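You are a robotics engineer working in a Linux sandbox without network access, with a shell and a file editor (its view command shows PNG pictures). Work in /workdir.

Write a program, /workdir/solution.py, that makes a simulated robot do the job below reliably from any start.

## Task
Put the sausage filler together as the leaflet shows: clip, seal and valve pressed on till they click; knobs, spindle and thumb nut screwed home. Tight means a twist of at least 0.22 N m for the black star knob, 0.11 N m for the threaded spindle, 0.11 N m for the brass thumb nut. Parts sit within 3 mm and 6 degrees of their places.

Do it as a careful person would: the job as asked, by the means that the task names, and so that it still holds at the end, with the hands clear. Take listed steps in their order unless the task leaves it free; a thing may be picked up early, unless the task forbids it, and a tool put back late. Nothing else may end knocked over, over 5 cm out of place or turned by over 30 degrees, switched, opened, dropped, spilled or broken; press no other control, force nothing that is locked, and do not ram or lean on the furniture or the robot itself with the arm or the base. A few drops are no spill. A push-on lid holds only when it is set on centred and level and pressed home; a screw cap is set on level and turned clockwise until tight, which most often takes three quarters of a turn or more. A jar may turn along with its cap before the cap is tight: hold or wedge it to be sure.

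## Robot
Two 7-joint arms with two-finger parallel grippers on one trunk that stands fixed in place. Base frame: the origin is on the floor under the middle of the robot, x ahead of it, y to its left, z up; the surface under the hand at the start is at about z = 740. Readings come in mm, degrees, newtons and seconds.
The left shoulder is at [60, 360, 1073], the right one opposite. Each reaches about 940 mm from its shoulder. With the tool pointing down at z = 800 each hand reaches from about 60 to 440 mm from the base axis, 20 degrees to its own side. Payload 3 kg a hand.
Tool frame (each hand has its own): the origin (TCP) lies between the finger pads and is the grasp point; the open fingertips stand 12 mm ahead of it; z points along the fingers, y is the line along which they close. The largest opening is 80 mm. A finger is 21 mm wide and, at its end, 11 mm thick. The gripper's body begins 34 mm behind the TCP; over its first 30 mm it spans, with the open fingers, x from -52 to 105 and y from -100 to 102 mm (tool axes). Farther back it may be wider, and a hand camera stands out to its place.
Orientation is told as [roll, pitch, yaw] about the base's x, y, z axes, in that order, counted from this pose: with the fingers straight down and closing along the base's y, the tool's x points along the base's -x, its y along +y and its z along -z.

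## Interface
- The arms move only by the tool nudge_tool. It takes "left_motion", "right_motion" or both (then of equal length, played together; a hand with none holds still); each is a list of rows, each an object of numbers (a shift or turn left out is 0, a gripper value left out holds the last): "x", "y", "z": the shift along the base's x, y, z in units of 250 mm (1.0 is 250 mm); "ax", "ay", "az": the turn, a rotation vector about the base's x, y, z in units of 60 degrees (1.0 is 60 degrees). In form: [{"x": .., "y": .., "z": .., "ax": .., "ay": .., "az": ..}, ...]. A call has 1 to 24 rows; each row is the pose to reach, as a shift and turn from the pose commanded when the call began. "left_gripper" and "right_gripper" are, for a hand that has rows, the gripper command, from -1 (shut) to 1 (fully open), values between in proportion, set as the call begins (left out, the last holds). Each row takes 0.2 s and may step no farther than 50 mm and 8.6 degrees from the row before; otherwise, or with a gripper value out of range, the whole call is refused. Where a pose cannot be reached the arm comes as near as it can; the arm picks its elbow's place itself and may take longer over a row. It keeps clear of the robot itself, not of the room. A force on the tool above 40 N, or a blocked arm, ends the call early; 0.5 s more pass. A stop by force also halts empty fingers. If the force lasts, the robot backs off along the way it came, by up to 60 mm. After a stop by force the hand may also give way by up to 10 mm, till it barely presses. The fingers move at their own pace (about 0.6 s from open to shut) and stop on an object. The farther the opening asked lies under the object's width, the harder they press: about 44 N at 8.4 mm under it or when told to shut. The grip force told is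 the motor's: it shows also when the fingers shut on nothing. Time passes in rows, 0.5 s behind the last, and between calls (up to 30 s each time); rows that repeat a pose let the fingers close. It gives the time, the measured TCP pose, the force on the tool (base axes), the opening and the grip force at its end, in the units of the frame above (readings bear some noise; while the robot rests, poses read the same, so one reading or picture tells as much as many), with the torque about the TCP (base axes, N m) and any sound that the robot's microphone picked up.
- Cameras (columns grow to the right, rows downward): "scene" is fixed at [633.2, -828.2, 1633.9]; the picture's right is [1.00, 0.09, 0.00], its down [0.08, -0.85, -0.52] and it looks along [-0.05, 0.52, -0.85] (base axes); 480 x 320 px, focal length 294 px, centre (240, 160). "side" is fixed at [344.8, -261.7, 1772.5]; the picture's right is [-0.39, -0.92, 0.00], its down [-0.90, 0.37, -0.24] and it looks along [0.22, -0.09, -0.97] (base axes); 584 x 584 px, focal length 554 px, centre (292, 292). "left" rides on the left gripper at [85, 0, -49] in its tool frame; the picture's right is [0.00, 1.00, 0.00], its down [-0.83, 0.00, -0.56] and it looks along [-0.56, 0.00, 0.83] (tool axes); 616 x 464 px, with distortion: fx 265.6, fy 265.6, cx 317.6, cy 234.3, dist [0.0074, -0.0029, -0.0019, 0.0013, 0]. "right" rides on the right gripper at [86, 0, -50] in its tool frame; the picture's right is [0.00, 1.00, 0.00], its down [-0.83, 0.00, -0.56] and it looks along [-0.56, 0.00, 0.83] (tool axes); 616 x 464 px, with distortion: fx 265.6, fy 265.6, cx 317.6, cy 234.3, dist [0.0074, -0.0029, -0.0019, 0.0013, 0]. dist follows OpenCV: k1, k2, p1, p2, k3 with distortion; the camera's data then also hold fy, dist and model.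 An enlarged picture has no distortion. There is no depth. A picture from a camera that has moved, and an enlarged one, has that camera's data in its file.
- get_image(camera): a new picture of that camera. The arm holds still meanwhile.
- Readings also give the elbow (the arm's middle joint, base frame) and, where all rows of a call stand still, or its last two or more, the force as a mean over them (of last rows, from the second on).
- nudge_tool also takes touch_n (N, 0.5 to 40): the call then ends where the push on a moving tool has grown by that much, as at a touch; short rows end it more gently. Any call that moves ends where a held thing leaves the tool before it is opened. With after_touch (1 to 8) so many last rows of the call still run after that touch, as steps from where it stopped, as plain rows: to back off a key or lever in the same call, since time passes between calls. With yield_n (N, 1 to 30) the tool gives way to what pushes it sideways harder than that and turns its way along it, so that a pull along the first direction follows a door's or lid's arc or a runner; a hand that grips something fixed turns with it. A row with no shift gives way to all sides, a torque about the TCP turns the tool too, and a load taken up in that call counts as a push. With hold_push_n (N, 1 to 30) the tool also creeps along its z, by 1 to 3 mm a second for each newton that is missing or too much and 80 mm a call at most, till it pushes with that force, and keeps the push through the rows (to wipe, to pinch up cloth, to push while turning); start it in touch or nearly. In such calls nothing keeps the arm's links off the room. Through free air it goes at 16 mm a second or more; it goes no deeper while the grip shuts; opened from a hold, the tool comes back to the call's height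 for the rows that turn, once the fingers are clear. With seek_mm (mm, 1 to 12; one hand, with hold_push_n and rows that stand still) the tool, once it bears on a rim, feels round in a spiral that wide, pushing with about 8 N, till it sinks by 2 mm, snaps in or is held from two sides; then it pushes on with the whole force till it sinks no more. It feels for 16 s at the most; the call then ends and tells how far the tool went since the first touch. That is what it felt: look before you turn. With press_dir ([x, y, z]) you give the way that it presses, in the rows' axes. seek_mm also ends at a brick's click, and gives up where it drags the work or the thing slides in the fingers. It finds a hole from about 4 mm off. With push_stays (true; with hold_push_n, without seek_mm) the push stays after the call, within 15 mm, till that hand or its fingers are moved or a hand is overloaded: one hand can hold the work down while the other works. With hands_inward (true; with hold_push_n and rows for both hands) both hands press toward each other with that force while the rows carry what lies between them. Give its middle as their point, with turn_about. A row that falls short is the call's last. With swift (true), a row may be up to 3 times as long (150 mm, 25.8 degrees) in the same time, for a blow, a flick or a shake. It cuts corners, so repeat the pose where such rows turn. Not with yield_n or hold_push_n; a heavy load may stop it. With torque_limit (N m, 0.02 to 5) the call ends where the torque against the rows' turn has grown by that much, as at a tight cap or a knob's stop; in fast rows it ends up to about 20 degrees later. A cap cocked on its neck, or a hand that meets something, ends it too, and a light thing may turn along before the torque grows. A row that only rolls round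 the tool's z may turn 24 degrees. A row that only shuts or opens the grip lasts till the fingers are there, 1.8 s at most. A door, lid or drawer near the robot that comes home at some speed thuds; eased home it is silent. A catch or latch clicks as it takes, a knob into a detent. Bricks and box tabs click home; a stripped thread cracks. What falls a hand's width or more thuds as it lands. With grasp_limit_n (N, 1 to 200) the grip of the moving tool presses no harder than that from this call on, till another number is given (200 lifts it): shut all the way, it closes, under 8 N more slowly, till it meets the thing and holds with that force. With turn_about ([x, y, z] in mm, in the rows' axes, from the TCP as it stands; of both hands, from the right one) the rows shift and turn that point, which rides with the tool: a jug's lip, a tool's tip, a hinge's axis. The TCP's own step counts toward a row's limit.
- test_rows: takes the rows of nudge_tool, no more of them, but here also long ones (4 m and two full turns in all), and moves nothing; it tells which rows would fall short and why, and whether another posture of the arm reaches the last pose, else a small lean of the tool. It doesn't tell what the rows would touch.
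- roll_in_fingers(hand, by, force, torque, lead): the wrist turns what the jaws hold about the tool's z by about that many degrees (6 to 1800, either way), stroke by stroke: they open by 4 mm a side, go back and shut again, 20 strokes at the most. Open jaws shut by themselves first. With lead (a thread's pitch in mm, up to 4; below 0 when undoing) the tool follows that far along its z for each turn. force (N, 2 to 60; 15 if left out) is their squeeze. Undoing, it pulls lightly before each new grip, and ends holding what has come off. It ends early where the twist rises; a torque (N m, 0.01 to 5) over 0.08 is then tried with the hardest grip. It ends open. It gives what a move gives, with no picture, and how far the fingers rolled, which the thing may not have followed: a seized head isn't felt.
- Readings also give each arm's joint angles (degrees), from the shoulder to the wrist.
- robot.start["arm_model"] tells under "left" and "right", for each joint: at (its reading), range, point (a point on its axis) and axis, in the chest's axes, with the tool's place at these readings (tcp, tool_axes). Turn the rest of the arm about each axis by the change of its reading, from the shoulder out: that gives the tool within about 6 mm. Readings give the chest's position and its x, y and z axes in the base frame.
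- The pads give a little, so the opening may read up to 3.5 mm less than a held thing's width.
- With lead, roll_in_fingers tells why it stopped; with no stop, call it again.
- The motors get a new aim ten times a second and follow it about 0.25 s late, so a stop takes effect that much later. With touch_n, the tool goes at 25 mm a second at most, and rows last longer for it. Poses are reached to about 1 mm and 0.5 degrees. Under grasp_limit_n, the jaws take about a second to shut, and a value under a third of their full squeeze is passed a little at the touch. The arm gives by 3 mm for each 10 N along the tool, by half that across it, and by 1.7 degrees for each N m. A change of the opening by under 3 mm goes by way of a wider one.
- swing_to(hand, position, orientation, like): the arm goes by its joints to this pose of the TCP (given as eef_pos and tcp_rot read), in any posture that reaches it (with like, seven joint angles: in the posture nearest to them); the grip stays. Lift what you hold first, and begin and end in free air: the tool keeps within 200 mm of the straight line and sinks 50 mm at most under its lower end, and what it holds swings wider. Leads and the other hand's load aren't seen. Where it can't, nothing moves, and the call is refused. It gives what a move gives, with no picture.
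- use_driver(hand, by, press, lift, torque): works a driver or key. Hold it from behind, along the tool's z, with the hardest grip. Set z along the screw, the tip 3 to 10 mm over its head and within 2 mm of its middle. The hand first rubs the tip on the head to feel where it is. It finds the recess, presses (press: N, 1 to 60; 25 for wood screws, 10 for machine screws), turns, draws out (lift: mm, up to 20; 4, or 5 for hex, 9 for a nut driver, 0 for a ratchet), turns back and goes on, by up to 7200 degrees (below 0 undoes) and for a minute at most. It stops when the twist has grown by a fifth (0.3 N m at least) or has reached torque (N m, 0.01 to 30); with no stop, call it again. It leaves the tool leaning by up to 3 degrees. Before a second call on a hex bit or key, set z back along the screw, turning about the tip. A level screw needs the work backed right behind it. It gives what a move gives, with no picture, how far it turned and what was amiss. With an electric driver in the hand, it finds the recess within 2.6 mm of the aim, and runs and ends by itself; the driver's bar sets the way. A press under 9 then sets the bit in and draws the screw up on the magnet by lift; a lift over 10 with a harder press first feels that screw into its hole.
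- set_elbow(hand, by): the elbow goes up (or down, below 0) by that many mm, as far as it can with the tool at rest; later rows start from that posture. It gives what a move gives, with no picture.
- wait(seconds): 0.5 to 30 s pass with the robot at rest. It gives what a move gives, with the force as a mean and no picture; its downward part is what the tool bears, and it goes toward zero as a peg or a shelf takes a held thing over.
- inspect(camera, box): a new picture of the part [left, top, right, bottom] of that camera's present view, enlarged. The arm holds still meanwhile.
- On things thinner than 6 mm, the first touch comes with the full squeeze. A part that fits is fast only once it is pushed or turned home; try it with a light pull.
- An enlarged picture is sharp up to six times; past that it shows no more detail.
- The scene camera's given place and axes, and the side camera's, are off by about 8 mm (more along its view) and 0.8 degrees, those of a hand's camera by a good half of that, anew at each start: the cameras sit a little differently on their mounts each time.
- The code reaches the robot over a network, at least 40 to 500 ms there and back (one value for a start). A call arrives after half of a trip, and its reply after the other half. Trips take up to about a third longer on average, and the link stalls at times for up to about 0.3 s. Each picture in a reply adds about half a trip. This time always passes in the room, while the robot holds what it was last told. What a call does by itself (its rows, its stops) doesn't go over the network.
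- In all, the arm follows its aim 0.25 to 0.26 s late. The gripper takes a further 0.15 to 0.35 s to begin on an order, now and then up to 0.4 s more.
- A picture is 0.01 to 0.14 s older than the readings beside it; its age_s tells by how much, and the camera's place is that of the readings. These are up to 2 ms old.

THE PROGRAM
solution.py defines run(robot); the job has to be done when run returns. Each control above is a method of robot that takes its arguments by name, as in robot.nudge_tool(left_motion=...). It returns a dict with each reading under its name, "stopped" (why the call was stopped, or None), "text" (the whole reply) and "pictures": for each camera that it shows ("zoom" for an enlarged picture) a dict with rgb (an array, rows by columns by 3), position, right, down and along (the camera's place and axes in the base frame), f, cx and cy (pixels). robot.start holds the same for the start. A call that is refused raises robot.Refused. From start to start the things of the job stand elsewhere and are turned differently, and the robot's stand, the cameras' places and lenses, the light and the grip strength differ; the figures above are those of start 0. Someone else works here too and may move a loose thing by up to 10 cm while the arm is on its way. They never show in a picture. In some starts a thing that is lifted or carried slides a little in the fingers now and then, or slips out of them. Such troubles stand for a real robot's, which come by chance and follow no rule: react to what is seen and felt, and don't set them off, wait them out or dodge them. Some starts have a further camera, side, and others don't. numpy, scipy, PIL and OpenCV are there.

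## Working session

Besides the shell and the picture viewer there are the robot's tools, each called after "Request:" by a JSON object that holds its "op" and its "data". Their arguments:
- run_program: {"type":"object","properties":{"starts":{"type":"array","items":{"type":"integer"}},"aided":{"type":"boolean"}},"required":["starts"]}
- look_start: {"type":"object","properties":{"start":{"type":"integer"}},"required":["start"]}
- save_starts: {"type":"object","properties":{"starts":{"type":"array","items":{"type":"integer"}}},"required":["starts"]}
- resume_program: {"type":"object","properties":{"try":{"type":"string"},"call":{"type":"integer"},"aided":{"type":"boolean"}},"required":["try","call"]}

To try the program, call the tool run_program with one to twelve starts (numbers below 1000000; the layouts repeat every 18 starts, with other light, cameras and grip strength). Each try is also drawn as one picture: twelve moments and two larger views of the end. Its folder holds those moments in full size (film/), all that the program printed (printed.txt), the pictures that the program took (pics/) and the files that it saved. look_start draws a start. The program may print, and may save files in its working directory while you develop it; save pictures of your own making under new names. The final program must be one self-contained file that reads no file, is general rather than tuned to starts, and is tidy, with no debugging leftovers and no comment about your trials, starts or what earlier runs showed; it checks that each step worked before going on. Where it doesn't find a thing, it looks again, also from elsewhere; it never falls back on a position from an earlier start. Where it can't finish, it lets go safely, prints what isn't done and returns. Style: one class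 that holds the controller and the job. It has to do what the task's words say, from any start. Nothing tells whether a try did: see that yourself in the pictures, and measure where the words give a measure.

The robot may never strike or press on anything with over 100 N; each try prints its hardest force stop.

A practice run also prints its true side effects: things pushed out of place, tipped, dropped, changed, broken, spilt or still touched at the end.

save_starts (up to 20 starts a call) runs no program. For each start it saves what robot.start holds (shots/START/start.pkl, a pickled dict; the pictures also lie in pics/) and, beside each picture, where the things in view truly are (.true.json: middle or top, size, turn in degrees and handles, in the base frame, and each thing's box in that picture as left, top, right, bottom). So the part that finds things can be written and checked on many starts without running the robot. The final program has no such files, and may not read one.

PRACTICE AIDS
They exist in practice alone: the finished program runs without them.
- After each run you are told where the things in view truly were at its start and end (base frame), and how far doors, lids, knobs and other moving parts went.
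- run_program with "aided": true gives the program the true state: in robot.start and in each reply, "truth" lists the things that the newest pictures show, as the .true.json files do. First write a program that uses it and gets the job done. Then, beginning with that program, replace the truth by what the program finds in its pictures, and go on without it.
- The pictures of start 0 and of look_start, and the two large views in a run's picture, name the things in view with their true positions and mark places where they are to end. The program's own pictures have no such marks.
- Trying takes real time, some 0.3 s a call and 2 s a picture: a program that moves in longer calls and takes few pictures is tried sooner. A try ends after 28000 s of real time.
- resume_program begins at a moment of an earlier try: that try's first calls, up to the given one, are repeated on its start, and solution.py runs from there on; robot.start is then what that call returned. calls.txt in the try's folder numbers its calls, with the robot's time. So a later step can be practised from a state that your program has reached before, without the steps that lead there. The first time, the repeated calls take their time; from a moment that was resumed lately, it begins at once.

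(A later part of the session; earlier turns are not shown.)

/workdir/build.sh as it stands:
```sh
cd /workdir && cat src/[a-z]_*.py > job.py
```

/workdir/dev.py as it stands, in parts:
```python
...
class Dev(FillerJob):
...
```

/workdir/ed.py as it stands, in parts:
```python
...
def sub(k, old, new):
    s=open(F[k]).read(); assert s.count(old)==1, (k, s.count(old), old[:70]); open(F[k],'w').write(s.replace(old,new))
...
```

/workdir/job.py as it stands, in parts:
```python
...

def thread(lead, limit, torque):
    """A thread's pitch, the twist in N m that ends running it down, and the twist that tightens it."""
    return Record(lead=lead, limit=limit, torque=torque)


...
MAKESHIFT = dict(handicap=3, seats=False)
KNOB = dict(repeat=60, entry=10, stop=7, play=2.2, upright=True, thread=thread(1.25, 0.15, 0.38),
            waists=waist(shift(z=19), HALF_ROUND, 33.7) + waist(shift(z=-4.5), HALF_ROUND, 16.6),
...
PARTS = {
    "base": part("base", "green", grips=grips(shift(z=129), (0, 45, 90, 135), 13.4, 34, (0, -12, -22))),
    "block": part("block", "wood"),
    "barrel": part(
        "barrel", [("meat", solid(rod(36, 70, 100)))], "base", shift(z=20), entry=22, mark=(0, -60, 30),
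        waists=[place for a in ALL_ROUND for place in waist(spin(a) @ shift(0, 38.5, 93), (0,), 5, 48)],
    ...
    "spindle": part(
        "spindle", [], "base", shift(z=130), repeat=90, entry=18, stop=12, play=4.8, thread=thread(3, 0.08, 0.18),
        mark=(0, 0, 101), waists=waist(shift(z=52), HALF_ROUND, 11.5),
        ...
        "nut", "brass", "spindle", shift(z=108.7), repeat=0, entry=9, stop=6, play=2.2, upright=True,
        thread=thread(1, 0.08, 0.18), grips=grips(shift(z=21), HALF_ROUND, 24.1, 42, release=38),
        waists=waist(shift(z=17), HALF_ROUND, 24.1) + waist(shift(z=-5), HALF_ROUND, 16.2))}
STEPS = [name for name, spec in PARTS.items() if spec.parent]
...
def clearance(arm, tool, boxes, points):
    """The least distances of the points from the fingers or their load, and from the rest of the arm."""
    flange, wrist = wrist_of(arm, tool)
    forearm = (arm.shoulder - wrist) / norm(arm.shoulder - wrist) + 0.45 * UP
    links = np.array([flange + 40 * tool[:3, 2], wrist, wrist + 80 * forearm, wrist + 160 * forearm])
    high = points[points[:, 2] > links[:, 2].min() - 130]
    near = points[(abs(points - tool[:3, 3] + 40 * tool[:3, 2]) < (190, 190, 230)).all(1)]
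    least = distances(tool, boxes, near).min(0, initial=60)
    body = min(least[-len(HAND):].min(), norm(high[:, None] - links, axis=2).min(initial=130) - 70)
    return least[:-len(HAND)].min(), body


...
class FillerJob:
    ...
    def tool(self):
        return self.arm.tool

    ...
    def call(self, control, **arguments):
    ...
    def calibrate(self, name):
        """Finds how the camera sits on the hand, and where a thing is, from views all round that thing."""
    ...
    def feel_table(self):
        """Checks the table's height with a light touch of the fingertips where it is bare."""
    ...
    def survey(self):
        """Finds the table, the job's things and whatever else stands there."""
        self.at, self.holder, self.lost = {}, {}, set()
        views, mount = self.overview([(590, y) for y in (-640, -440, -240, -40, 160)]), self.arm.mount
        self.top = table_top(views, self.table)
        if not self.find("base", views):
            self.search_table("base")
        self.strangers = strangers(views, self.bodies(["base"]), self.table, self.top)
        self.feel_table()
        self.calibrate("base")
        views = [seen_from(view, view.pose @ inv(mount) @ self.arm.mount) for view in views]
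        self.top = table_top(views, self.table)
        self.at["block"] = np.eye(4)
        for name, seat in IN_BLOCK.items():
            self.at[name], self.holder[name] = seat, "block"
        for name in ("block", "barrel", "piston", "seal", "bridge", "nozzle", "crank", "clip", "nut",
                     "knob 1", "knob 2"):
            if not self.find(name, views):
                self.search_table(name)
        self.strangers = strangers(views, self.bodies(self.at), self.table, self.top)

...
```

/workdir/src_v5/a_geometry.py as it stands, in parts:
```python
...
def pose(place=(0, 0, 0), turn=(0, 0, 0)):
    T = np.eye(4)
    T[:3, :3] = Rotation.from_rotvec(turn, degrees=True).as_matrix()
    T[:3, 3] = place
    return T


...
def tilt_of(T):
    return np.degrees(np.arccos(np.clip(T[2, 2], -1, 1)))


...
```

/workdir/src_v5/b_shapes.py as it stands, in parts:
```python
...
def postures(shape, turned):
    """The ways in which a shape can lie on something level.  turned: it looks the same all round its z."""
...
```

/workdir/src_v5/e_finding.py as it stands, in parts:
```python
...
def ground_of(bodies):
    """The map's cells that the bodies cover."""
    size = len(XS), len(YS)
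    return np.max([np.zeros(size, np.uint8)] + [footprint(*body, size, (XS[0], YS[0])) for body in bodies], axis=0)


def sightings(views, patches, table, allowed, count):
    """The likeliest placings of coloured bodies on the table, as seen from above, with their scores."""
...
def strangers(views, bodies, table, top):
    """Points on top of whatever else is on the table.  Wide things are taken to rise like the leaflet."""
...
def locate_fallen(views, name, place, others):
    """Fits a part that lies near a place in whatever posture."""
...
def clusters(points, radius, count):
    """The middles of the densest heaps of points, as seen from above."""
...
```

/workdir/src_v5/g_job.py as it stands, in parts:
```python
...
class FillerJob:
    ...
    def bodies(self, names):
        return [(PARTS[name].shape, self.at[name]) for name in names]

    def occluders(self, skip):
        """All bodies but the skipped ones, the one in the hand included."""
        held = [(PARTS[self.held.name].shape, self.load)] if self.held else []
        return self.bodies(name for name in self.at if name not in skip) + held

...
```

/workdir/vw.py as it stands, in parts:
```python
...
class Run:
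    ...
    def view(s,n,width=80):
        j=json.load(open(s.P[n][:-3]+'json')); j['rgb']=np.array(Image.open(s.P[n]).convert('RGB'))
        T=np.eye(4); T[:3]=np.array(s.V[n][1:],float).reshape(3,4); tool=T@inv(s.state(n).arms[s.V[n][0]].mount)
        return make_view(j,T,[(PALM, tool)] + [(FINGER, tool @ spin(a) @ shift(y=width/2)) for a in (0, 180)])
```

```bash
cd /workdir; cat src/i_handling.py
```

```text
    # ---------------------------------------------------------------------------------------- handling

    def take_hold(self, name, T, grip):
        """Comes down on a thing that is at T and shuts the fingers on it."""
        grasp = T @ grip.pose
        touched = self.move(hover(T, grip, 22), step=8, touch_n=8)
        if not touched:
            self.settle(hover(T, grip, 22))
            touched = self.move(grasp, step=4, touch_n=6)
        if not touched:
            self.settle(grasp)
            self.set_jaws(0, grasp_limit_n=200)
            if abs(self.width - grip.width) < 3:
                return
            self.set_jaws(grip.opening)
        self.lost.add("block" if self.holder.get(name) == "block" else name)
        raise RuntimeError(f"the fingers do not get the {name} as they should")

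    def hold(self, name, grip, rest):
        """Notes that a part is now in the hand; rest is how it is to lie if it must be put away."""
        miss = apply(inv(self.at.pop(name) @ grip.pose), self.tool[:3, 3])
        self.held = Record(name=name, grip=grip.pose @ shift(*miss * (1, 0, 1)), rest=rest, width=grip.width,
                           release=grip.release, seats=grip.seats, turning=grip.turning)

    def pick(self, name, grip):
        if not self.arm.calibrated:
            self.calibrate(name)
        before = self.at[name]
        self.travel(hover(before, grip, 55), grip.opening, glance=True)
        self.measure(name)
        T = self.at[name]
        if gap(before, T) > 4 and np.isinf(self.pick_cost(name, T, grip, self.points([name]))):
            raise RuntimeError(f"the {name} needs another grip")
        self.take_hold(name, T, grip)
        self.hold(name, grip, T if grip.turning else PARTS[name].rest)
        if self.holder.pop(name, None):
            self.move(shift(*42 * T[:3, 2]) @ self.tool, step=4)
        else:
            self.move(raised(self.tool, 32), step=8)
        self.check_load([self.look_at(name, self.load)])

    def take_over(self, take):
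        """The right hand takes the part that the left holds out, and the left draws back."""
        name, T, headlong = self.held.name, self.load, Record(**{**vars(take), "turning": True})
        try:
            with self.acting("right"):
                self.travel(hover(T, headlong, 150), take.opening)
                self.move(hover(T, headlong, 55), touch_n=8)
                view = self.look_at(name, T)
            self.check_load([self.look_at(name, T), view])
            T = self.load
            with self.acting("right"):
                self.take_hold(name, T, headlong)
        except RuntimeError:
            self.back_out("right")
            raise
        self.let_go()
        self.arm = self.arms["right"]
        self.hold(name, take, PARTS[name].rest)
        self.back_out("left")
        self.park()

    def back_out(self, hand):
        """Draws that empty hand back along its fingers, and parks it."""
        with self.acting(hand):
            self.move(self.tool @ shift(z=-130), step=10)
            self.park()

    def hand_over(self, name, takes):
        """Turns a fallen part by passing it from the left hand to the right, and tells whether it could."""
        points = self.points([name])
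        with self.acting("left"):
            ways = [(cost + self.pick_cost(name, self.at[name], way[0], points), *way)
                    for cost, *way in self.handovers(name, takes)[:400]]
        for _, give, take, T in sorted((way for way in ways if np.isfinite(way[0])), key=lambda way: way[0])[:20]:
            self.use("left")
            grasp = self.at[name] @ give.pose
            with self.acting("right"):
                possible = self.reaches([T @ take.pose @ shift(z=-150), T @ take.pose])
            if possible and self.reaches([grasp, raised(grasp, 60), T @ give.pose, T @ give.pose @ shift(z=-130)]):
                self.pick(name, give)
                self.travel(T @ self.held.grip)
                self.take_over(take)
                return True
        self.use("right")
        return False

    def let_go(self):
        held, self.at[self.held.name], self.held = self.held, self.load, None
        self.set_jaws(held.release)

    def set_down(self, T):
        """Lowers the part in the hand on to the table at that pose, and leaves it."""
        name, turned = self.held.name, self.held.turning
        self.travel(raised(T @ self.held.grip, 25))
        self.check_load([self.look_at(name, self.load)])
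        if lean_of(T @ self.held.grip) > 60 or headroom(T @ self.held.grip, self.table)[1] < 2:
            T = raised(self.load, self.table - apply(self.load, PARTS[name].shape.cloud)[:, 2].min())
        if not self.move(raised(T @ self.held.grip, 10), step=4, touch_n=8):
            self.move(raised(T @ self.held.grip, -10), step=2, touch_n=5)
        self.let_go()
        self.at[name] = T
        self.rise(55)
        if not turned:
            self.measure(name)
        elif not self.examine(name, self.cloud(name).mean(0)):
            self.lost.add(name)
            raise RuntimeError(f"the {name} did not stay where it was set down")

    def set_aside(self, name, wanted=None):
        """Moves a part to a free place, or a neighbour that leaves no room for the hand; tells whether it could."""
        neighbours = [other for other in self.loose() if other != name and gap(self.at[other], self.at[name]) < 190]
        neighbours.sort(key=lambda other: gap(self.at[other], self.at[name]))
        for other, hand in itertools.product([name] * (name in self.loose()) + neighbours, ("right", "left")):
            cleared = [name] + (neighbours[:neighbours.index(other) + 1] if other != name else [])
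            usual = [grip for grip in PARTS[other].grips if grip.seats and not grip.handicap]
            with self.acting(hand):
                if other != name and (self.picks(name, self.points([name]))
                                      or not self.picks(name, self.points(cleared))):
                    continue
                plans = self.plan_aside(other, wanted if wanted and other == name else usual)
            for grip, T in plans:
                self.use(hand)
                grasp = self.at[other] @ grip.pose
                if self.reaches([grasp, raised(grasp, 60), T @ grip.pose]):
                    self.pick(other, grip)
                    self.set_down(T)
                    self.use("right")
                    return True
        return name in self.loose() and any(self.shove(name, hand) for hand in ("right", "left"))

    def shove(self, name, hand):
        """Pushes a part that can't be gripped along with that hand's fingertips, and tells whether it could."""
        with self.acting(hand):
            strokes = self.shoves(name)
        for _, start, end, motion in strokes[:8]:
            self.use(hand)
            if self.reaches([raised(start, 60), start, end]):
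                self.travel(raised(start, 60), 0)
                self.settle(raised(start, 45))
                if not self.move(start, step=4, touch_n=4):
                    self.move(end, step=5, touch_n=6)
                    self.displace(name, motion)
                self.rise(65)
                self.use("right")
                self.lost.add(name)
                self.recover()
                return True
        return False

    def pivot_base(self, side, path):
        """Lifts one end of the base a little by its post and swings it round the feet of the other end."""
        grip = self.post_grip(path, side, self.points(self.family("base")))
        if grip is None:
            raise RuntimeError("there is no room to take the base by its post")
        self.travel(raised(path[0] @ grip.pose, 60), grip.opening, glance=True)
        self.check_filler([self.look(apply(path[0], (0, 0, 70)), 260)])
        path = pivoting(self.at["base"], side, wrap(yaw_of(path[-1]) - yaw_of(path[0])), 5.5)
        self.take_hold("base", path[0], grip)
        hold = inv(path[0]) @ self.tool
        try:
            self.follow([raised(B @ hold, 8) for B in path[:1] + path + path[-1:]] + [raised(path[-1] @ hold, 2)])
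        finally:
            base = self.tool @ inv(hold)
            self.displace("base", shift(*base[:2, 3], path[0][2, 3]) @ spin(yaw_of(base)) @ inv(self.at["base"]))
            self.set_jaws(grip.opening)
            self.rise(65)
        self.measure("base", reach=22)

    def make_room(self):
        """Walks the base, and sets parts aside, until the filler can be built."""
        stations, stuck = [], set()
        for _ in range(20):
            pivots, blockers, self.reserved = self.plan_base(stations, set(self.loose()) - stuck)
            if blockers:
                name = min(blockers, key=lambda n: (not self.picks(n, self.points([n])), gap(self.at[n], self.tool)))
                if not self.set_aside(name):
                    stuck.add(name)
            elif pivots:
                stations.append(self.at["base"])
                self.pivot_base(*pivots[0])
            else:
                return
        raise RuntimeError("the base does not get to a place with enough room")

    # ---------------------------------------------------------------------------------------- fitting

    def fetch(self, name):
        """Takes a part by a grip with which it can be seated."""
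        for _ in range(7):
            if PARTS[name].mark is not None and not PARTS[name].thread and not self.fallen(name):
                self.study(name)
            seatings = sorted(self.seatings(name), key=lambda entry: entry[0])
            if not seatings:
                raise RuntimeError(f"there is no room to seat the {name}")
            points, start, wanted = self.points([name]), self.at[name], [grip for _, grip, _ in seatings]
            if self.fallen(name):
                if not self.ways_up(name, self.picks(name, points)) and self.hand_over(name, wanted):
                    return
                seatings = []
            options = [(cost + self.pick_cost(name, start, grip, points), grip, turn) for cost, grip, turn in seatings]
            for cost, grip, turn in sorted(options, key=lambda entry: entry[0])[:6]:
                grasp, end = start @ grip.pose, self.seat_of(name) @ spin(turn) @ shift(z=PARTS[name].entry) @ grip.pose
                if np.isfinite(cost) and self.reaches([grasp, raised(grasp, 55), end]):
                    self.pick(name, grip)
                    return
            if not self.set_aside(name, wanted):
                raise RuntimeError(f"there is no way to take the {name}")
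        raise RuntimeError(f"the {name} does not come to lie so that it can be taken")

    def aim(self, turn, depth, offset=(0, 0)):
        """The tool's pose that has the part in the hand that far out of its seat."""
        return self.seat_of(self.held.name) @ shift(*offset, depth) @ spin(turn) @ self.held.grip

    def line_up(self, depth):
        """Holds the part that far before its seat, as measured there, and gives the turn at which it goes in."""
        name, turn = self.held.name, None
        for _ in range(4):
            last, (turn, cost) = turn, self.best_turn(name, self.held.grip, self.held.release - 5, self.points(), {})
            if np.isinf(cost):
                self.held.seats = False
                raise RuntimeError(f"the {name} has slid too far in the fingers")
            target = self.aim(turn, depth)
            if last is not None and gap(self.tool, target) < 4 and angle_between(self.tool, target) < 4:
                break
            if gap(self.tool, target) > 30 or angle_between(self.tool, target) > 30:
                self.dismiss_observer()
                self.travel(raised(target, 25))
            self.settle(target)
            self.gauge()
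        return turn

    def push_home(self):
        """Pushes the part in the hand gently into its seat and tells whether it got there; if not, backs off."""
        spec, way = PARTS[self.held.name], -self.seat_of(self.held.name)[:3, 2]

        def short():
            return (self.seat_of(self.held.name) - self.load)[:3, 3] @ way - spec.stop

        def push(force):
            self.move(shift(*way * (short() + 3 + force / 2)) @ self.tool, step=0.6 + force / 40, touch_n=force)

        self.clicked = False
        for force in (3, 4, 6, 9):
            push(force)
            if self.clicked or short() < spec.play / 2 or (force > 3 and short() + spec.stop > spec.entry - 0.8):
                break
        for force in (spec.press, 1.5 * spec.press) if spec.press and short() < 7 else ():
            if not self.clicked:
                push(force)
        if (self.clicked and spec.clicks or short() < spec.play) and (not spec.thread or self.start_thread()):
            return True
        self.move(shift(*-way * (spec.entry + 4 - spec.stop - short())) @ self.tool, step=3, touch_n=20)
        return False

    def insert(self, name):
        """Brings the part in the hand into its seat, feeling round where it was measured; gives its pose there."""
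        spec = PARTS[name]
        wiggles = spec.wiggle * np.array((0, 1, -1, 2, -2) if spec.wiggle else (0,))
        for radius, count in ((0, 1), (0, len(wiggles)), (1.1, 6), (2.2, 8)):
            turn = self.line_up(spec.entry + (7 if not self.watching else 4))
            for angle, wiggle in zip(np.arange(count) * 360 / count, itertools.cycle(wiggles[:3 if radius else 5])):
                offset = apply(spin(angle), (radius, 0, 0))[:2]
                self.settle(self.aim(turn + wiggle, spec.entry + 4, offset))
                if self.push_home():
                    return self.seat_of(name) @ spin(turn + wiggle)
        self.held.seats = False
        raise RuntimeError(f"the {name} does not go in")

    def press_seal(self):
        """Presses the seal, which has dropped into the barrel, down with both fingertips until it clicks."""
        tools = [self.at["piston"] @ shift(z=15 + 12) @ spin(angle) @ DOWN for angle in ALL_ROUND]
        points = self.points(["barrel", "piston", "seal"])
        tool = min(tools, key=lambda T: burden(self.arm, [T], hand_boxes(43), points, self.table, (0, 3))
                   + norm(turn_of(T @ inv(self.tool))) / 60)
        if gap(self.tool, tool) > 70:
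            self.travel(raised(tool, 55))
        self.move(raised(tool, 55), far=True, opening=43)
        self.settle(raised(tool, 22))
        for force in (6, 20):
            if not self.clicked:
                self.move(raised(tool, -9), step=1.5, touch_n=force)
        if not self.clicked and self.tool[2, 3] - tool[2, 3] > 1.2:
            self.at["seal"] = raised(self.seat_of("seal"), self.tool[2, 3] - tool[2, 3])
            raise RuntimeError("the seal does not click")

    def stroke(self, angle, lead=0, **options):
        """Rolls the upright tool clockwise, following a thread of that pitch."""
        start, count = self.tool, int(abs(angle) / 23.5) + 1
        return self.follow([raised(about(start[:3, 3], -a) @ start, -lead * a / 360)
                            for a in np.arange(1, count + 1) * angle / count], **options)

    def screw(self, name):
        """Runs a threaded part that stands in its seat down, stroke by stroke, and tightens it."""
        spec, grip, centre = PARTS[name].thread, PARTS[name].grips[0], self.at[name][:2, 3]
        home = self.seat_of(name)[2, 3] + grip.pose[2, 3]

        def wound():
            return self.now[self.arm.hand + "_joint angles"][6]

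        def straighten():
            upright = tool_pose((*centre, max(self.tool[2, 3], home - 1)), yaw_of(self.tool @ DOWN))
            if gap(upright, self.tool) > 0.8 or lean_of(self.tool) > 0.8:
                self.move(upright)

        for _ in range(16):
            if wound() < 80:
                self.set_jaws(0, grasp_limit_n=12)
                if abs(self.width - grip.width) > 4:
                    self.set_jaws(grip.release)
                    self.lost.add(name)
                    raise RuntimeError(f"the {name} is not between the fingers")
                if self.stroke(100 - wound(), spec.lead, torque_limit=spec.limit) and self.tool[2, 3] - home < 3:
                    break
            self.set_jaws(grip.release)
            self.stroke(-60 * ((200 + wound()) // 60))
            straighten()
        self.follow([self.tool], grasp_limit_n=200)
        for _ in range(8):
            reply = self.call("roll_in_fingers", hand=self.arm.hand, by=240, torque=spec.torque)
            self.track(self.tool, 9 * np.eye(3))
            if "rose to the torque" in reply["text"]:
                return
            straighten()
        raise RuntimeError(f"the {name} does not get tight")

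    def start_thread(self):
        """Turns the part in the hand into its thread as far as the arm can, and tries it with a light pull."""
        start, centre, lead = self.tool, self.load[:3, 3], PARTS[self.held.name].thread.lead
        boxes, points, path = hand_boxes(self.held.release), self.points(), []
        for angle in range(0, 162, 7):
            tool = raised(about(centre, -angle) @ start, -0.5 - lead * angle / 360)
            if path and np.isinf(burden(self.arm, [tool], boxes, points, self.table, (2, 5))):
                break
            path.append(tool)
        self.follow(path, torque_limit=0.3)
        return self.move(raised(self.tool, 7), step=0.5, touch_n=3)

    def regrip(self, name):
        """Sets the open fingers round a threaded part that stands in its seat, straight from above."""
        points = self.points([name])
        upright = [grip for grip in PARTS[name].grips if grip.seats and lean_of(grip.pose) < 1]
        grip = min(upright, key=lambda grip: self.pick_cost(name, self.at[name], grip, points))
        self.travel(raised(self.at[name] @ grip.pose, 50), grip.opening)
        self.inspect_seat(name)
        self.take_hold(name, self.at[name], grip)

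    def mount(self, name):
        """One step of the leaflet, taken up wherever an earlier go at it left off."""
        spec, seated = PARTS[name], self.holder.get(name) == PARTS[name].parent
        if self.held and (self.held.name != name or not self.held.seats):
            self.put_away()
        self.use("right")
        if seated and spec.thread:
            self.regrip(name)
        elif not (seated and name == "seal" and gap(self.at[name], self.seat_of(name)) < 21):
            if not self.held:
                if name in ("barrel", "nozzle", "clip") and not seated:
                    self.make_room()
                self.fetch(name)
            place = self.insert(name)
            aslant = spec.thread and (lean_of(self.tool) > 3 or norm((self.load - self.tool)[:2, 3]) > 1.5)
            if aslant or not spec.thread:
                self.let_go()
            self.held, self.at[name], self.holder[name] = None, raised(place, spec.stop), spec.parent
            if aslant:
                self.rise(50)
                self.regrip(name)
        if spec.thread:
            self.screw(name)
            self.set_jaws(spec.grips[0].release)
        if name == "seal":
            self.rise(20)
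            self.press_seal()
        self.rise(60)
        if spec.clicks and self.clicked:
            self.at[name] = self.seat_of(name) @ spin(yaw_of(inv(self.seat_of(name)) @ self.at[name]))
        elif self.inspect_seat(name) > (1.2 if name == "nozzle" else 2.5):
            raise RuntimeError(f"the {name} does not sit in its place")
        self.dismiss_observer()
        if spec.mark is not None:
            self.study(name)

    # ---------------------------------------------------------------------------------------- the whole

    def put_away(self):
        """Leaves the part in the hand on a free place of the table."""
        name, load = self.held.name, self.load
        rest = rested(PARTS[name].shape, spin(yaw_of(load @ inv(self.held.rest))) @ self.held.rest)
        radius = norm(apply(rest, PARTS[name].shape.cloud)[:, :2], axis=1).max()
        boxes, points = hand_boxes(self.held.release), self.points()
        for spot in self.free_spots(radius, load[:3, 3]):
            for angle in (0, 45, -45, 90, -90):
                T = shift(*spot) @ spin(angle) @ rest
                if np.isfinite(burden(self.arm, [T @ self.held.grip], boxes, points, self.table - 7, (3, 4))):
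                    self.set_down(T)
                    return
        raise RuntimeError(f"there is no free place for the {name}")

    def in_seat(self, name):
        """Looks whether a part that was last near its seat is in it."""
        spec, last = PARTS[name], self.at[name]
        if name not in STEPS[:len(self.done) + 1] or gap(last, self.seat_of(name)) > 70:
            return False
        self.at[name] = self.seat_of(name) @ shift(z=spec.stop) @ spin(yaw_of(inv(self.seat_of(name)) @ last))
        self.travel(self.viewpoint(self.cloud(name).mean(0), 220, 62, -45), 80)
        try:
            self.inspect_seat(name, least=0.57)
        except RuntimeError:
            self.at[name] = last
            return False
        finally:
            self.dismiss_observer()
        self.holder[name] = spec.parent
        return True

    def recover(self):
        """Gets the hand clear, and looks for whatever is not where it was thought to be."""
        height = np.clip(self.table + 330 - self.tool[2, 3], 0, 50)
        self.move(within_reach(self.arm, raised(self.tool, height)), step=6, touch_n=15)
        self.dismiss_observer()
        if self.lost and self.held:
            self.put_away()
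        for name in sorted(self.lost):
            self.use("right")
            if not self.in_seat(name):
                self.holder.pop(name, None)
                self.search_table(name, self.at[name][:3, 3])
            self.lost.discard(name)

    def attempt(self, step, *arguments):
        for self.tries in itertools.count(1):
            try:
                if self.tries > 1:
                    self.recover()
                return step(*arguments)
            except (RuntimeError, ValueError, LookupError) as trouble:
                if self.tries >= (10 if self.now["time"] < 6000 else 3):
                    raise
                print(f"Trying again, since {trouble}.")

    def withdraw(self):
        if self.held:
            self.put_away()
        self.dismiss_observer()
        self.park()

    def run(self):
        try:
            self.arm = self.arms["left"]
            self.attempt(self.use, "right")
            self.attempt(self.survey)
            for name in STEPS:
                self.attempt(self.mount, name)
                self.done.append(name)
            print("The filler is put together.")
        except Exception as trouble:
            print(f"Giving up, since {trouble}. Not done:", ", ".join(STEPS[len(self.done):]))
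        try:
            self.lost.clear()
            self.attempt(self.withdraw)
        except Exception as trouble:
            print(f"The hand is not clear, since {trouble}.")


def run(robot):
    FillerJob(robot).run()
```

```bash
cd /workdir; cat ed.py; echo ------; cat dev.py; echo ------; cat sol_full.py; echo ------; cat sol_topple.py; echo -----; cat vw.py; echo ----; cat rep.py; cat tl.sh; cat lg.sh
```

```text
"""small edit helpers"""
F={k[0].upper():'/workdir/src/'+k for k in __import__('os').listdir('/workdir/src')}
F['dev']='/workdir/dev.py'
def sub(k, old, new):
    s=open(F[k]).read(); assert s.count(old)==1, (k, s.count(old), old[:70]); open(F[k],'w').write(s.replace(old,new))
def between(k,a,b,new):
    s=open(F[k]).read(); assert s.count(a)==1,(k,s.count(a),a); i=s.index(a); j=s.index(b,i+1) if b else len(s); open(F[k],'w').write(s[:i]+new+s[j:])
------
import pickle,time,os,re,traceback
import job
from job import *
from data import KEY,OFF,draw
np.set_printoptions(precision=1,suppress=True,linewidth=200)
STD=('stops so far','time','left_','right_','chest','left joints','right joints')
def short(t):
    t=' | '.join(l for l in t.split('\n') if not l.startswith(STD))
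    t=re.sub(r'\(\w+ hand\): the force on the tool changed by as much as was asked[^|]*','TOUCH',t)
    return re.sub(r'; the commanded pose[^|]*','',t)
class Dev(FillerJob):
    def __init__(s,robot,state=None):
        s.n=0; s.k=0; s.truth=[]; s.t0=time.time()
        if state:
            s.tries=1; s.__dict__.update(pickle.load(open(state,'rb'))); s.robot=robot
        else: FillerJob.__init__(s,robot)
    def say(s,*a): print(f'[{s.n} {s.now["time"]:.0f}s]',*a,flush=True,file=open('log.txt','a'))
    def dump(s,tag):
        d={k:v for k,v in s.__dict__.items() if k not in('robot','view')}; d['now']={k:v for k,v in s.now.items() if k!='pictures'}
        pickle.dump(d,open(f'state_{s.n}_{tag.replace(" ","")}.pkl','wb'))
    def call(s,control,**a):
        s.n+=1
        r=FillerJob.call(s,control,**a)
        if control=='inspect':
            s.truth=r.get('truth') or []
            s.__dict__.setdefault('alltruth',{}).update({(t['name'],round(t['centre'][1]/40) if 'star' in t['name'] else 0):t for t in s.truth})
        elif short(r['text']) and not (control=='test_rows' and 'fall short' not in r['text']):
            s.say('   ',control.replace('nudge_tool',''),s.reading[:3,3],'w',s.width,'F',s.force,{k:v for k,v in a.items() if 'motion' not in k and k!='press_dir'},short(r['text'])[:230])
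        return r
    def track(s,aim,doubt):
        print(s.n,s.arm.hand,*np.round(np.r_[(s.reading-aim)[:3,3],gap(aim,s.tool),angle_between(aim,s.tool),np.trace(doubt),np.trace(s.arm.doubt)],2),int(bool(s.now['stopped'])),file=open('track.txt','a'))
        FillerJob.track(s,aim,doubt)
    def look(s,*a):
        s.view=FillerJob.look(s,*a); s.view.n=s.n
        print(s.n,s.arm.hand,*np.round(s.view.pose[:3].ravel(),5),file=open('views.txt','a')); return s.view
    def error(s,name,T,truth=None):
        k=name.split()[0]; c=apply(T,-np.array(OFF[k]))
        ts=[t for t in (s.truth if truth is None else truth) if KEY.get(t['name'])==k]
        if not ts: return ''
        t=min(ts,key=lambda t:norm(c-t['centre'])); rep=PARTS[name].repeat
        yaw=bearing(-T[:3,2]) if k=='nozzle' else yaw_of(T)
        rep=360 if k=='nozzle' else rep
        return f"err {c-t['centre']} yaw {(yaw-t['yaw']+rep/2)%rep-rep/2 if rep else 0:.1f} tilt {tilt_of(T):.1f}/{t['tilt']}"
    def note(s,tag,name,T,views,bodies=None,more=''):
        s.k+=1; s.say(f'  #{s.k}',tag,name,T[:3,3],f'q{LAST[0]:.2f}',s.error(name,T),more)
        others=s.bodies(s.at) if s.held and s.held.name==name else s.occluders([name] if bodies is None else s.family('base'))
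        im=np.hstack([cv2.resize(draw(v,bodies or [(PARTS[name].shape,T)],others),(616,464)) for v in views])
        cv2.imwrite(f'o{s.k:03d}_{tag}_{name.replace(" ","")}.jpg',im[...,::-1])
    def measure(s,name,*a,**k):
        try: FillerJob.measure(s,name,*a,**k)
        finally: s.note('study' if k.get('closely') else 'measure',name,s.at[name],[s.view])
    def check_load(s,views,*a):
        g=s.held.grip; r=FillerJob.check_load(s,views,*a); d=inv(s.held.grip)@g
        s.note('load'+str(len(views)),s.held.name,s.load,views,more=f'slid {d[:3,3]} {turn_of(d)}'); return r
    def check_filler(s,views,*a):
        b=s.at['base']
        try: FillerJob.check_filler(s,views,*a)
        finally: s.note('filler','base',s.at['base'],views[-1:],s.bodies(s.family('base')),f"moved {(s.at['base']-b)[:2,3]} {yaw_of(s.at['base']@inv(b)):.1f}")
    def observe(s,name,T):
        v=FillerJob.observe(s,name,T)
        if v: s.note('side','base',s.at['base'],v[1:],s.bodies(s.family('base')),f"cam {v[0].pose[:3,3]} {(v[0].pose-s.arms['left'].tool@s.arms['left'].mount)[:3,3]}")
        else: s.say('  NO SIDE VIEW',s.watching,LAST[0])
        return v
    def check_posts(s):
        b=s.at['base']; FillerJob.check_posts(s); s.note('posts','base',s.at['base'],[s.view],s.bodies(['base']),f"moved {(s.at['base']-b)[:2,3]} {yaw_of(s.at['base']@inv(b)):.1f}")
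    def inspect_seat(s,name,**k):
        r=None
        try: r=FillerJob.inspect_seat(s,name,**k); return r
        finally: s.note('review',name,s.at[name],REFIT[0],more=f'off {r and round(r,1)}')
    def push_home(s):
        r=FillerJob.push_home(s); s.say('  push',r,'clicked'*s.clicked,(inv(s.seat_of(s.held.name))@s.load)[:3,3]); return r
    def start_thread(s):
        r=FillerJob.start_thread(s); s.say('  pull',r); return r
    def true_knob(s,g):
        r=FillerJob.true_knob(s,g); s.say('knob?',g[:2,3],r is not None,LAST[:2]); return r
    def calibrate(s,name):
        FillerJob.calibrate(s,name); s.say('calibrated',s.arm.mount[:3,3],'table',round(s.table,1),LAST[0],s.error(name,s.at[name]))
    def survey(s):
        FillerJob.survey(s)
        for n in s.at: s.say('   ',n,s.at[n][:3,3],s.error(n,s.at[n],list(s.alltruth.values())))
        s.dump('survey')
    def mount(s,name,*a):
        s.dump(name); s.say('=====',name,f'real {time.time()-s.t0:.0f}s'); return FillerJob.mount(s,name,*a)
    def pick(s,name,grip):
        T=s.at[name]@grip.pose; s.say('pick',name,s.arm.hand,f'w{grip.width} twist {twist(s.arm,T):.0f} lean {lean_of(T):.0f}'); return FillerJob.pick(s,name,grip)
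    def take_over(s,take):
        s.say('take over',s.held.name,s.tool[:3,3],f'lean {lean_of(s.tool):.0f}',s.now['left_joint angles']); FillerJob.take_over(s,take); s.say('taken',s.tool[:3,3],s.width)
    def set_down(s,T): s.say('set down',T[:3,3]); return FillerJob.set_down(s,T)
    def shove(s,name,hand):
        s.say('SHOVE',name,hand,s.at[name][:3,3]); r=FillerJob.shove(s,name,hand); s.say('shoved',r,s.at[name][:3,3],tilt_of(s.at[name])); return r
    def pivot_base(s,side,path): s.say('pivot',side,path[-1][:2,3],round(yaw_of(path[-1]))); return FillerJob.pivot_base(s,side,path)
    def examine(s,name,place):
        r=FillerJob.examine(s,name,place); s.note('examine',name,s.at[name],[s.view],more=f'{place} {r}'); return r
    def search_table(s,name,*a): s.say('SEARCH',name); return FillerJob.search_table(s,name,*a)
    def attempt(s,step,*a):
        def logged(*a):
            try: return step(*a)
            except Exception as e:
                s.say('!!!!! TROUBLE',e); s.dump('trouble')
                if not isinstance(e,RuntimeError): s.say(traceback.format_exc())
                raise
        return FillerJob.attempt(s,logged,*a)
    def recover(s):
        try: FillerJob.recover(s)
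        except RuntimeError as e: s.say('!!!!! IN RECOVERY',e); raise
LAST=[0,0]; REFIT=[None]
_fit,_refit=job.fit,job.refit
def fit(*a,**k):
    r=_fit(*a,**k); LAST[:]=[round(float(r.quality),2),LAST[0]]; return r
def refit(views,*a):
    REFIT[0]=views; r=_refit(views,*a); LAST[0]=r.quality; return r
job.fit,job.refit=fit,refit
------
import os
os.environ['OMP_NUM_THREADS']=os.environ['OPENBLAS_NUM_THREADS']='1'
import sys; sys.path.insert(0,'/workdir')
from dev import *
def run(robot):
    j=Dev(robot)
    try: j.run()
    except Exception: traceback.print_exc(file=sys.stdout); j.dump('fail')
    j.say('real',time.time()-j.t0,'cpu',time.process_time())
------
import os
os.environ['OMP_NUM_THREADS']=os.environ['OPENBLAS_NUM_THREADS']='1'
import sys; sys.path.insert(0,'/workdir')
from dev import *
class Lay(Dev):
    """practice: lays parts on their side on purpose, to rehearse standing them up"""
    laying=None
    def fallen(s,name): return name==s.laying or Dev.fallen(s,name)
    def ways_up(s,name,picks):
        if name!=s.laying: return Dev.ways_up(s,name,picks)
        T=s.at[name]
        picks=[p for p in picks if (T@p[1].pose)[2,0]<-0.3]
        return sorted([(c+abs(tilt_of(e)-t)/3,g,e) for c,g in picks[:80] for e,t in tipping(PARTS[name].shape,g.pose,yaw_of(T@g.pose@DOWN)) if 50<t<100],key=lambda w:w[0])
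    def survey(s):
        Dev.survey(s)
        k=int(abs(s.at['base'][0,3]+s.at['base'][1,3])+abs(s.at['nut'][0,3]))%3
        for name in (['barrel','knob 1'],['barrel','nut'],['barrel','clip'])[k]:
            s.laying=name; s.say('===== lay',name)
            try: s.set_aside(name)
            except RuntimeError as e:
                s.say('!!!!! TROUBLE laying',e); s.laying=None
                if s.held: s.put_away()
            s.laying=None; s.use('right'); s.lost.add(name); s.recover()
def run(robot):
    j=Lay(robot)
    try: j.run()
    except Exception: traceback.print_exc(file=sys.stdout); j.dump('fail')
    j.say('real',time.time()-j.t0,'cpu',time.process_time())
-----
"""views of a run, by call number"""
from dev import *
import json,sys,glob
from PIL import Image
class Run:
    def __init__(s,d):
        s.d=d=glob.glob('runs/'+d+'*')[0]+'/'
        s.V={int(l.split()[0]):l.split()[1:] for l in open(d+'views.txt')}
        s.P=dict(zip(s.V,sorted(glob.glob(d+'pics/*_zoom.png'),key=lambda f:int(f.split('/')[-1].split('_')[0]))))
    def state(s,n):
        f=max((f for f in glob.glob(s.d+'state_*') if int(f.split('_')[-2])<=n),key=lambda f:int(f.split('_')[-2]))
        return Dev(None,f)
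    def view(s,n,width=80):
        j=json.load(open(s.P[n][:-3]+'json')); j['rgb']=np.array(Image.open(s.P[n]).convert('RGB'))
        T=np.eye(4); T[:3]=np.array(s.V[n][1:],float).reshape(3,4); tool=T@inv(s.state(n).arms[s.V[n][0]].mount)
        return make_view(j,T,[(PALM, tool)] + [(FINGER, tool @ spin(a) @ shift(y=width/2)) for a in (0, 180)])
----
"""rep.py RUNPREFIX: compact report: per part, pushes and review"""
import sys,glob,re
for d in sorted(sum([glob.glob(f'/workdir/runs/{a}*') for a in sys.argv[1:]],[])):
    out=[];cur=None
    try: L=open(d+'/log.txt').read().split('\n')
    except OSError: continue
    for l in L:
        if '=====' in l:
            n=l.split('===== ')[1].split(' real')[0]
            if n!=cur: out.append('| '+n[:4]+n[4:].strip('abcdefghijklmnopqrstuvwxyz').strip()); cur=n
        elif '  push ' in l: out.append('+' if 'True' in l else 'x')
        elif ' review ' in l: out.append('r'+l.split('off ')[-1]+'/'+re.search(r' q(\S+)',l)[1][1:])
        elif 'TROUBLE' in l or 'IN RECOVERY' in l: out.append('!!'+l.split(']')[0][1:].split()[0]+':'+l.split('!!!!! ')[1].replace('TROUBLE ','')+'!!')
        elif 'pivot' in l: out.append('pv')
        elif 'set down' in l: out.append('sd')
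        elif 'SEARCH' in l: out.append('S'+l.split('SEARCH ')[1])
        elif 'NO SIDE' in l: out.append('NOSIDE')
        elif re.search(r'pick .* left',l): out.append('LEFT')
        elif ' load' in l and 'slid' in l:
            v=[float(x) for x in re.findall(r'-?\d+\.?\d*',l.split('slid')[1])]
            if max(map(abs,v[:3]))>2.5 or max(map(abs,v[3:]))>4: out.append(f'~{max(map(abs,v[:3])):.0f}/{max(map(abs,v[3:])):.0f}')
    print(d.split('/')[-1],' '.join(out),L[-2][-60:] if 'cpu' in L[-2] else 'RUNNING')
for d in runs/$1*; do echo $d; grep -E "=====|TROUBLE|cannot|take over|taken|RECOV" $d/log.txt | sed -E 's/^\[([0-9]+) [0-9]+s\]/\1/; s/real [0-9]+s//; s/=====//; s/!!!!! TROUBLE/!!/; s/ +/ /g; s/take over (.*) \[[^]]*\] lean ([0-9]+) .*/over \2/; s/taken.*/taken/' | tr '\n' ';' | cut -c1-${2:-1100}; echo; done
# lg.sh RUN FROM TO
awk -v a="===== $2" -v b="===== $3" 'index($0,b)&&p&&!index($0,a){exit} index($0,a){p=1} p' runs/$1*/log.txt | grep -vE "filler base|side base|posts base|roll_in|torque_limit|TOUCH" | sed -E 's/^\[([0-9]+) [0-9]+s\]/\1/; s/\[ +/[/g; s/ +/ /g; s/slid .*//' | cut -c1-${4:-150}
```

```bash
cd /workdir; for d in runs/03[0-9]_* runs/04*; do n=$(grep -c "slipped out" $d/printed.txt 2>/dev/null); echo -n "$(basename $d):$n  "; done; echo; grep -h "slipped out" runs/03[5-9]_*/printed.txt runs/04*/printed.txt | cut -c1-120 | sort | uniq -c | sort -rn | head -30; df -h /workdir | tail -1
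```

```text
030_start12:0  031_start0:0  031_start12:0  031_start5:0  032_start1:0  032_start10:0  032_start11:3  032_start13:1  032_start14:1  032_start16:0  032_start2:0  032_start3:0  032_start6:0  032_start7:0  032_start8:0  032_start9:3  033_start18:0  033_start20:0  033_start22:0  033_start24:0  033_start26:3  033_start28:4  033_start32:1  033_start33:0  033_start34:2  033_start35:2  034_start20:0  034_start22:1  034_start28:2  034_start33:0  034_start36:0  034_start37:2  034_start39:0  034_start41:0  035_start20:0  035_start22:0  035_start39:0  036_start20:0  036_start22:0  036_start36:3  036_start39:0  037_start20:0  037_start22:1  037_start39:1  038_start22:1  038_start39:0  039_start22:0  039_start39:0  040_start20:0  040_start22:0  041_start1008:0  041_start1009:0  041_start1010:0  041_start1011:0  042_start1012:0  042_start1013:2  042_start1014:0  042_start1015:0  042_start1016:0  042_start1017:1  042_start1018:1  042_start1019:0  042_start1020:0  042_start1021:0  
      2 Trying again, since the seal slipped out of the fingers.
      2 Trying again, since the nut slipped out of the fingers.
      1 Trying again, since the valve slipped out of the fingers.
      1 Trying again, since the spindle slipped out of the fingers.
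      1 Trying again, since the piston slipped out of the fingers.
      1 Trying again, since the nozzle slipped out of the fingers.
      1 Trying again, since the knob 2 slipped out of the fingers.
      1 Trying again, since the clip slipped out of the fingers.
/dev/vda        252G  4.1G   78G   6% /
```

```bash
cd /workdir; cp job.py solution.py; cat > e6.py <<'EOF'
from ed import *
sub('F','''    links = np.array([flange + 40 * tool[:3, 2], wrist, wrist + 80 * forearm, wrist + 160 * forearm])
''','''    bulge = np.cross(flange - wrist, tool[:3, 2]) / norm(flange - wrist)
    links = np.array([flange + 40 * tool[:3, 2], wrist, wrist + 75 * bulge, wrist + 80 * forearm,
                      wrist + 80 * forearm + 50 * bulge, wrist + 160 * forearm])
''')
sub('G','''        self.feel_table()
        self.calibrate("base")''','''        if self.tries > 1:
            self.feel_table()
        self.calibrate("base")''')
sub('C','''def thread(lead, limit, torque):
    """A thread's pitch, the twist in N m that ends running it down, and the twist that tightens it."""
    return Record(lead=lead, limit=limit, torque=torque)''','''def thread(lead, limit, tight):
    """A thread's pitch, the twist in N m that ends running it down, and the least twist that counts as tight."""
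    return Record(lead=lead, limit=limit, tight=tight)''')
sub('C','thread(1.25, 0.15, 0.38)','thread(1.25, 0.15, 0.22)')
sub('C','thread(3, 0.08, 0.18)','thread(3, 0.08, 0.11)')
sub('C','thread(1, 0.08, 0.18)','thread(1, 0.08, 0.11)')
sub('I','''        for _ in range(8):
            reply = self.call("roll_in_fingers", hand=self.arm.hand, by=240, torque=spec.torque)''','''        for attempt in range(8):
            torque = max(1.7 * spec.tight - 0.04 * attempt, spec.tight + 0.07)  # less if the fingers slide
            reply = self.call("roll_in_fingers", hand=self.arm.hand, by=240, torque=torque)''')
EOF
python e6.py; sh build.sh; grep -h "roll_in" runs/042_start1012/log.txt | cut -c1-330 | head -30; grep -h "roll_in" runs/042_start1013/log.txt | cut -c1-330 | head
```

```text
[391 748s]     roll_in_fingers [ 645.9 -206.5  912.7] w 51.1 F [ 0.4  0.6 -0.3] {'hand': 'right', 'by': 240, 'torque': 0.38} fingers rolled: 240.0 | strokes: 3
[393 782s]     roll_in_fingers [ 646.  -210.2  914.9] w 53.2 F [ 0.9 -0.1  0.3] {'hand': 'right', 'by': 240, 'torque': 0.38} fingers rolled: 240.0 | strokes: 3
[395 805s]     roll_in_fingers [ 643.6 -209.1  914.4] w 51.6 F [ 0.4 -0.1 -0.5] {'hand': 'right', 'by': 240, 'torque': 0.38} fingers rolled: 240.0 | strokes: 3
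[397 828s]     roll_in_fingers [ 646.  -210.7  913.6] w 51.2 F [-0.5  0.1  0.6] {'hand': 'right', 'by': 240, 'torque': 0.38} fingers rolled: 240.0 | strokes: 2
[399 861s]     roll_in_fingers [ 643.8 -211.9  914.2] w 51.3 F [ 0.3  0.3 -0.3] {'hand': 'right', 'by': 240, 'torque': 0.38} fingers rolled: 240.0 | strokes: 3
[401 879s]     roll_in_fingers [ 646.1 -208.   914.9] w 51.4 F [-0.2  0.3  0.2] {'hand': 'right', 'by': 240, 'torque': 0.38} fingers rolled: 59.0 | strokes: 2 | stopped: the twist at the wrist rose to the torque asked for
[482 1050s]     roll_in_fingers [654.  -56.3 911.5] w 50.9 F [-0.3  0.4  0.2] {'hand': 'right', 'by': 240, 'torque': 0.38} fingers rolled: 240.0 | strokes: 3
[484 1095s]     roll_in_fingers [651.6 -61.3 911.7] w 51.6 F [0.2 0.8 0. ] {'hand': 'right', 'by': 240, 'torque': 0.38} fingers rolled: 240.0 | strokes: 5
[486 1119s]     roll_in_fingers [650.4 -58.7 913.9] w 51.6 F [ 0.1  0.2 -0.3] {'hand': 'right', 'by': 240, 'torque': 0.38} fingers rolled: 240.0 | strokes: 3
[488 1151s]     roll_in_fingers [652.6 -60.1 914.5] w 51.2 F [0.  0.6 0. ] {'hand': 'right', 'by': 240, 'torque': 0.38} fingers rolled: 240.0 | strokes: 3
[490 1185s]     roll_in_fingers [651.8 -60.7 914.5] w 50.8 F [-0.4  0.  -0.1] {'hand': 'right', 'by': 240, 'torque': 0.38} fingers rolled: 240.0 | strokes: 4
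[492 1209s]     roll_in_fingers [652.5 -59.6 914.4] w 50.8 F [-0.2  0.2  0.3] {'hand': 'right', 'by': 240, 'torque': 0.38} fingers rolled: 240.0 | strokes: 3
[494 1245s]     roll_in_fingers [652.3 -62.  915.8] w 50.8 F [-0.3  0.  -0.1] {'hand': 'right', 'by': 240, 'torque': 0.38} fingers rolled: 240.0 | strokes: 4
[496 1278s]     roll_in_fingers [652.8 -59.  915. ] w 51.1 F [-0.3  0.2  0.1] {'hand': 'right', 'by': 240, 'torque': 0.38} fingers rolled: 240.0 | strokes: 3
[517 1343s]     roll_in_fingers [651.7 -59.9 908.8] w 52.2 F [-0.6  1.   0.1] {'hand': 'right', 'by': 240, 'torque': 0.38} fingers rolled: 240.0 | strokes: 4
[519 1365s]     roll_in_fingers [652.6 -59.  911.5] w 51.8 F [ 0.2 -0.3  0.1] {'hand': 'right', 'by': 240, 'torque': 0.38} fingers rolled: 240.0 | strokes: 2
[521 1393s]     roll_in_fingers [650.4 -60.2 910.9] w 52.6 F [ 0.   0.  -0.5] {'hand': 'right', 'by': 240, 'torque': 0.38} fingers rolled: 56.0 | strokes: 2 | stopped: the twist at the wrist rose to the torque asked for
[585 1526s]     roll_in_fingers [ 647.9 -134.7  960.6] w 37.2 F [-0.5 -0.6  0.2] {'hand': 'right', 'by': 240, 'torque': 0.18} fingers rolled: 2.0 | strokes: 2 | stopped: the twist at the wrist rose to the torque asked for
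[746 1819s]     roll_in_fingers [ 648.9 -134.1  998.7] w 37.7 F [ 0.1 -0.1 -1.1] {'hand': 'right', 'by': 240, 'torque': 0.18} fingers rolled: 2.0 | strokes: 2 | stopped: the twist at the wrist rose to the torque asked for
[486 961s]     roll_in_fingers [728.3 -56.  908.9] w 51.2 F [ 0.  -0.4 -0.3] {'hand': 'right', 'by': 240, 'torque': 0.38} fingers rolled: 11.0 | strokes: 2 | stopped: the twist at the wrist rose to the torque asked for
[581 1152s]     roll_in_fingers [ 637.2 -179.1  911. ] w 51.4 F [ 0.1 -1.2 -0.1] {'hand': 'right', 'by': 240, 'torque': 0.38} fingers rolled: 12.0 | strokes: 2 | stopped: the twist at the wrist rose to the torque asked for
[648 1307s]     roll_in_fingers [ 681.5 -117.2  960.5] w 35.8 F [-0.6  0.6 -0.3] {'hand': 'right', 'by': 240, 'torque': 0.18} fingers rolled: 2.0 | strokes: 2 | stopped: the twist at the wrist rose to the torque asked for
[850 1689s]     roll_in_fingers [ 681.9 -117.8 1001.6] w 37.4 F [ 0.6 -0.1 -0.8] {'hand': 'right', 'by': 240, 'torque': 0.18} fingers rolled: 2.0 | strokes: 2 | stopped: the twist at the wrist rose to the torque asked for
```

```bash
cd /workdir; cat > t22.py <<'EOF'
from vw import *
r=Run('042_start1018'); s=Dev(None,'runs/042_start1018/state_306_trouble.pkl')
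views=[r.view(n) for n in (310,312,314)]
name='seal'; spec=PARTS[name]; others=[o for o in s.at if o!=name]
print(s.at[name][:3,3])
free = s.top & (ground_of(s.bodies(set(others) - {"base"})) == 0)
patches = [(colour, shape, spec.rest) for colour, shape in spec.colours]
for sc,T in sightings(views, patches, s.table, free, 3): print(sc,T[:3,3])
new = strangers(views, s.bodies(others), s.table, s.top)
new = new[norm(new[:, None, :2] - s.strangers[:, :2], axis=2).min(1, initial=99) > 20]
print(clusters(new,40,3))
t=time.time()
f=locate_fallen(views,name,np.array([493,-91,760.]),s.occluders([name])); print(f.pose[:3,3],tilt_of(f.pose),f.quality,f.score,time.time()-t)
print({n:len(postures(PARTS[n].shape,PARTS[n].repeat<=90 or n=='piston')) for n in STEPS})
for n in ('seal','nozzle'): print([round(tilt_of(T)) for T in postures(PARTS[n].shape,True)])
EOF
python t22.py; cat data.py | head -40
```

```text
[497.9 -93.3 920.6]
0.9344359636306763 [495.  -92.5 740. ]
0.5661262273788452 [ 580. -380.  740.]
0.5465929508209229 [492.5 -27.5 740. ]
[array([ 793.6, -457. ]), array([930. , 158.8]), array([ 667.5, -617.5])]
[493.5 -89.8 760. ] 0.0 0.5991036821705426 726.5614705882354 3.2715561389923096
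{'barrel': 12, 'nozzle': 3, 'clip': 6, 'piston': 3, 'seal': 3, 'valve': 3, 'bridge': 4, 'knob 1': 4, 'knob 2': 4, 'spindle': 3, 'crank': 5, 'nut': 4}
[0, 180, 90]
[97, 0, 180]
import pickle,glob,numpy as np,cv2
from job import *
from PIL import Image
np.set_printoptions(precision=2,suppress=True,linewidth=170)
STARTS=[216,218,221,222,224,228,230,232]
def load(s,pat):
    out=[]
    for f in sorted(glob.glob(f'/workdir/runs/025_start{s}/{pat}.pkl')):
        p=pickle.load(open(f,'rb'))
        if 'tool' not in p: q=pickle.load(open(f.replace('calz','cal'),'rb')); p['tool'],p['width']=q['tool'],q['width']
        out.append(p)
    return out
def views(s,pat,corr=np.eye(4)): return [make_view(p,p['tool'],p['width'],corr) for p in load(s,pat)]
KEY={'green filler base':'base','filled steel barrel':'barrel','white nozzle':'nozzle','red nozzle clip':'clip','white piston':'piston','orange seal ring':'seal','blue air valve':'valve','green bridge bar':'bridge','black star knob':'knob','threaded spindle':'spindle','crank':'crank','brass thumb nut':'nut','spindle block':'block'}
OFF=dict(base=(0,-5.5,-79),barrel=(0,13,-50),nozzle=(0,0,-28.5),clip=(0,0,-24),piston=(0,0,-20),seal=(0,0,-4.5),valve=(0,0,-15),bridge=(0,0,-7),knob=(0,0,-13),spindle=(0,0,-58.75),crank=(-32,0,-22.5),nut=(0,0,-11),block=(0,0,-17))
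def true_poses(things):
    out={}
    for t in things:
        if t['name'] not in KEY: continue
        k=KEY[t['name']]; T=shift(*t['centre'])@spin(t['yaw'])@pitch(-t['tilt'] if k=='nozzle' else 0)@shift(*OFF[k])
        if k!='nozzle' and abs(T[2,3]-740)<1.1: T[2,3]=740
        if k=='knob': k='knob 1' if 'knob 1' not in out or gap(out['knob 1'],T)<8 else 'knob 2'
        out[k]=T
    return out
def truth(s): return true_poses([t for p in load(s,'[wc][ia][dl]*') for t in p.get('truth') or []])
def draw(v,bodies,others=(),img=None,zoom=1):
    img=cv2.resize(v.rgb,None,fx=zoom,fy=zoom,interpolation=cv2.INTER_CUBIC) if img is None else img
    if not bodies: return img
    P,n,c=outline(v,bodies,others,4/zoom)
    for (a,b),cc in zip(project(v,P)*zoom,c): cv2.circle(img,(int((a-.5)*16),int((b-.5)*16)),12,(255,0,255) if cc else (0,255,255),-1,cv2.LINE_AA,4)
    return img
def sheet(ims,cols,scale=1,out='/workdir/m.png'):
    ims=[cv2.resize(np.dstack([i]*3) if i.ndim==2 else i,None,fx=scale,fy=scale,interpolation=cv2.INTER_AREA) for i in ims]
    h=max(i.shape[0] for i in ims); w=max(i.shape[1] for i in ims); W=np.zeros((h*-(-len(ims)//cols),w*cols,3),np.uint8)
    for k,i in enumerate(ims): W[k//cols*h:k//cols*h+i.shape[0],k%cols*w:k%cols*w+i.shape[1]]=i
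    Image.fromarray(W).save(out)
def body(n,T): return SHAPES[n.split()[0]],T
def err(T,U): D=inv(U)@T; return np.r_[T[:3,3]-U[:3,3],turn_of(D)]
def run_views(d,arm,corr=np.eye(4),width=80):
    import json
```

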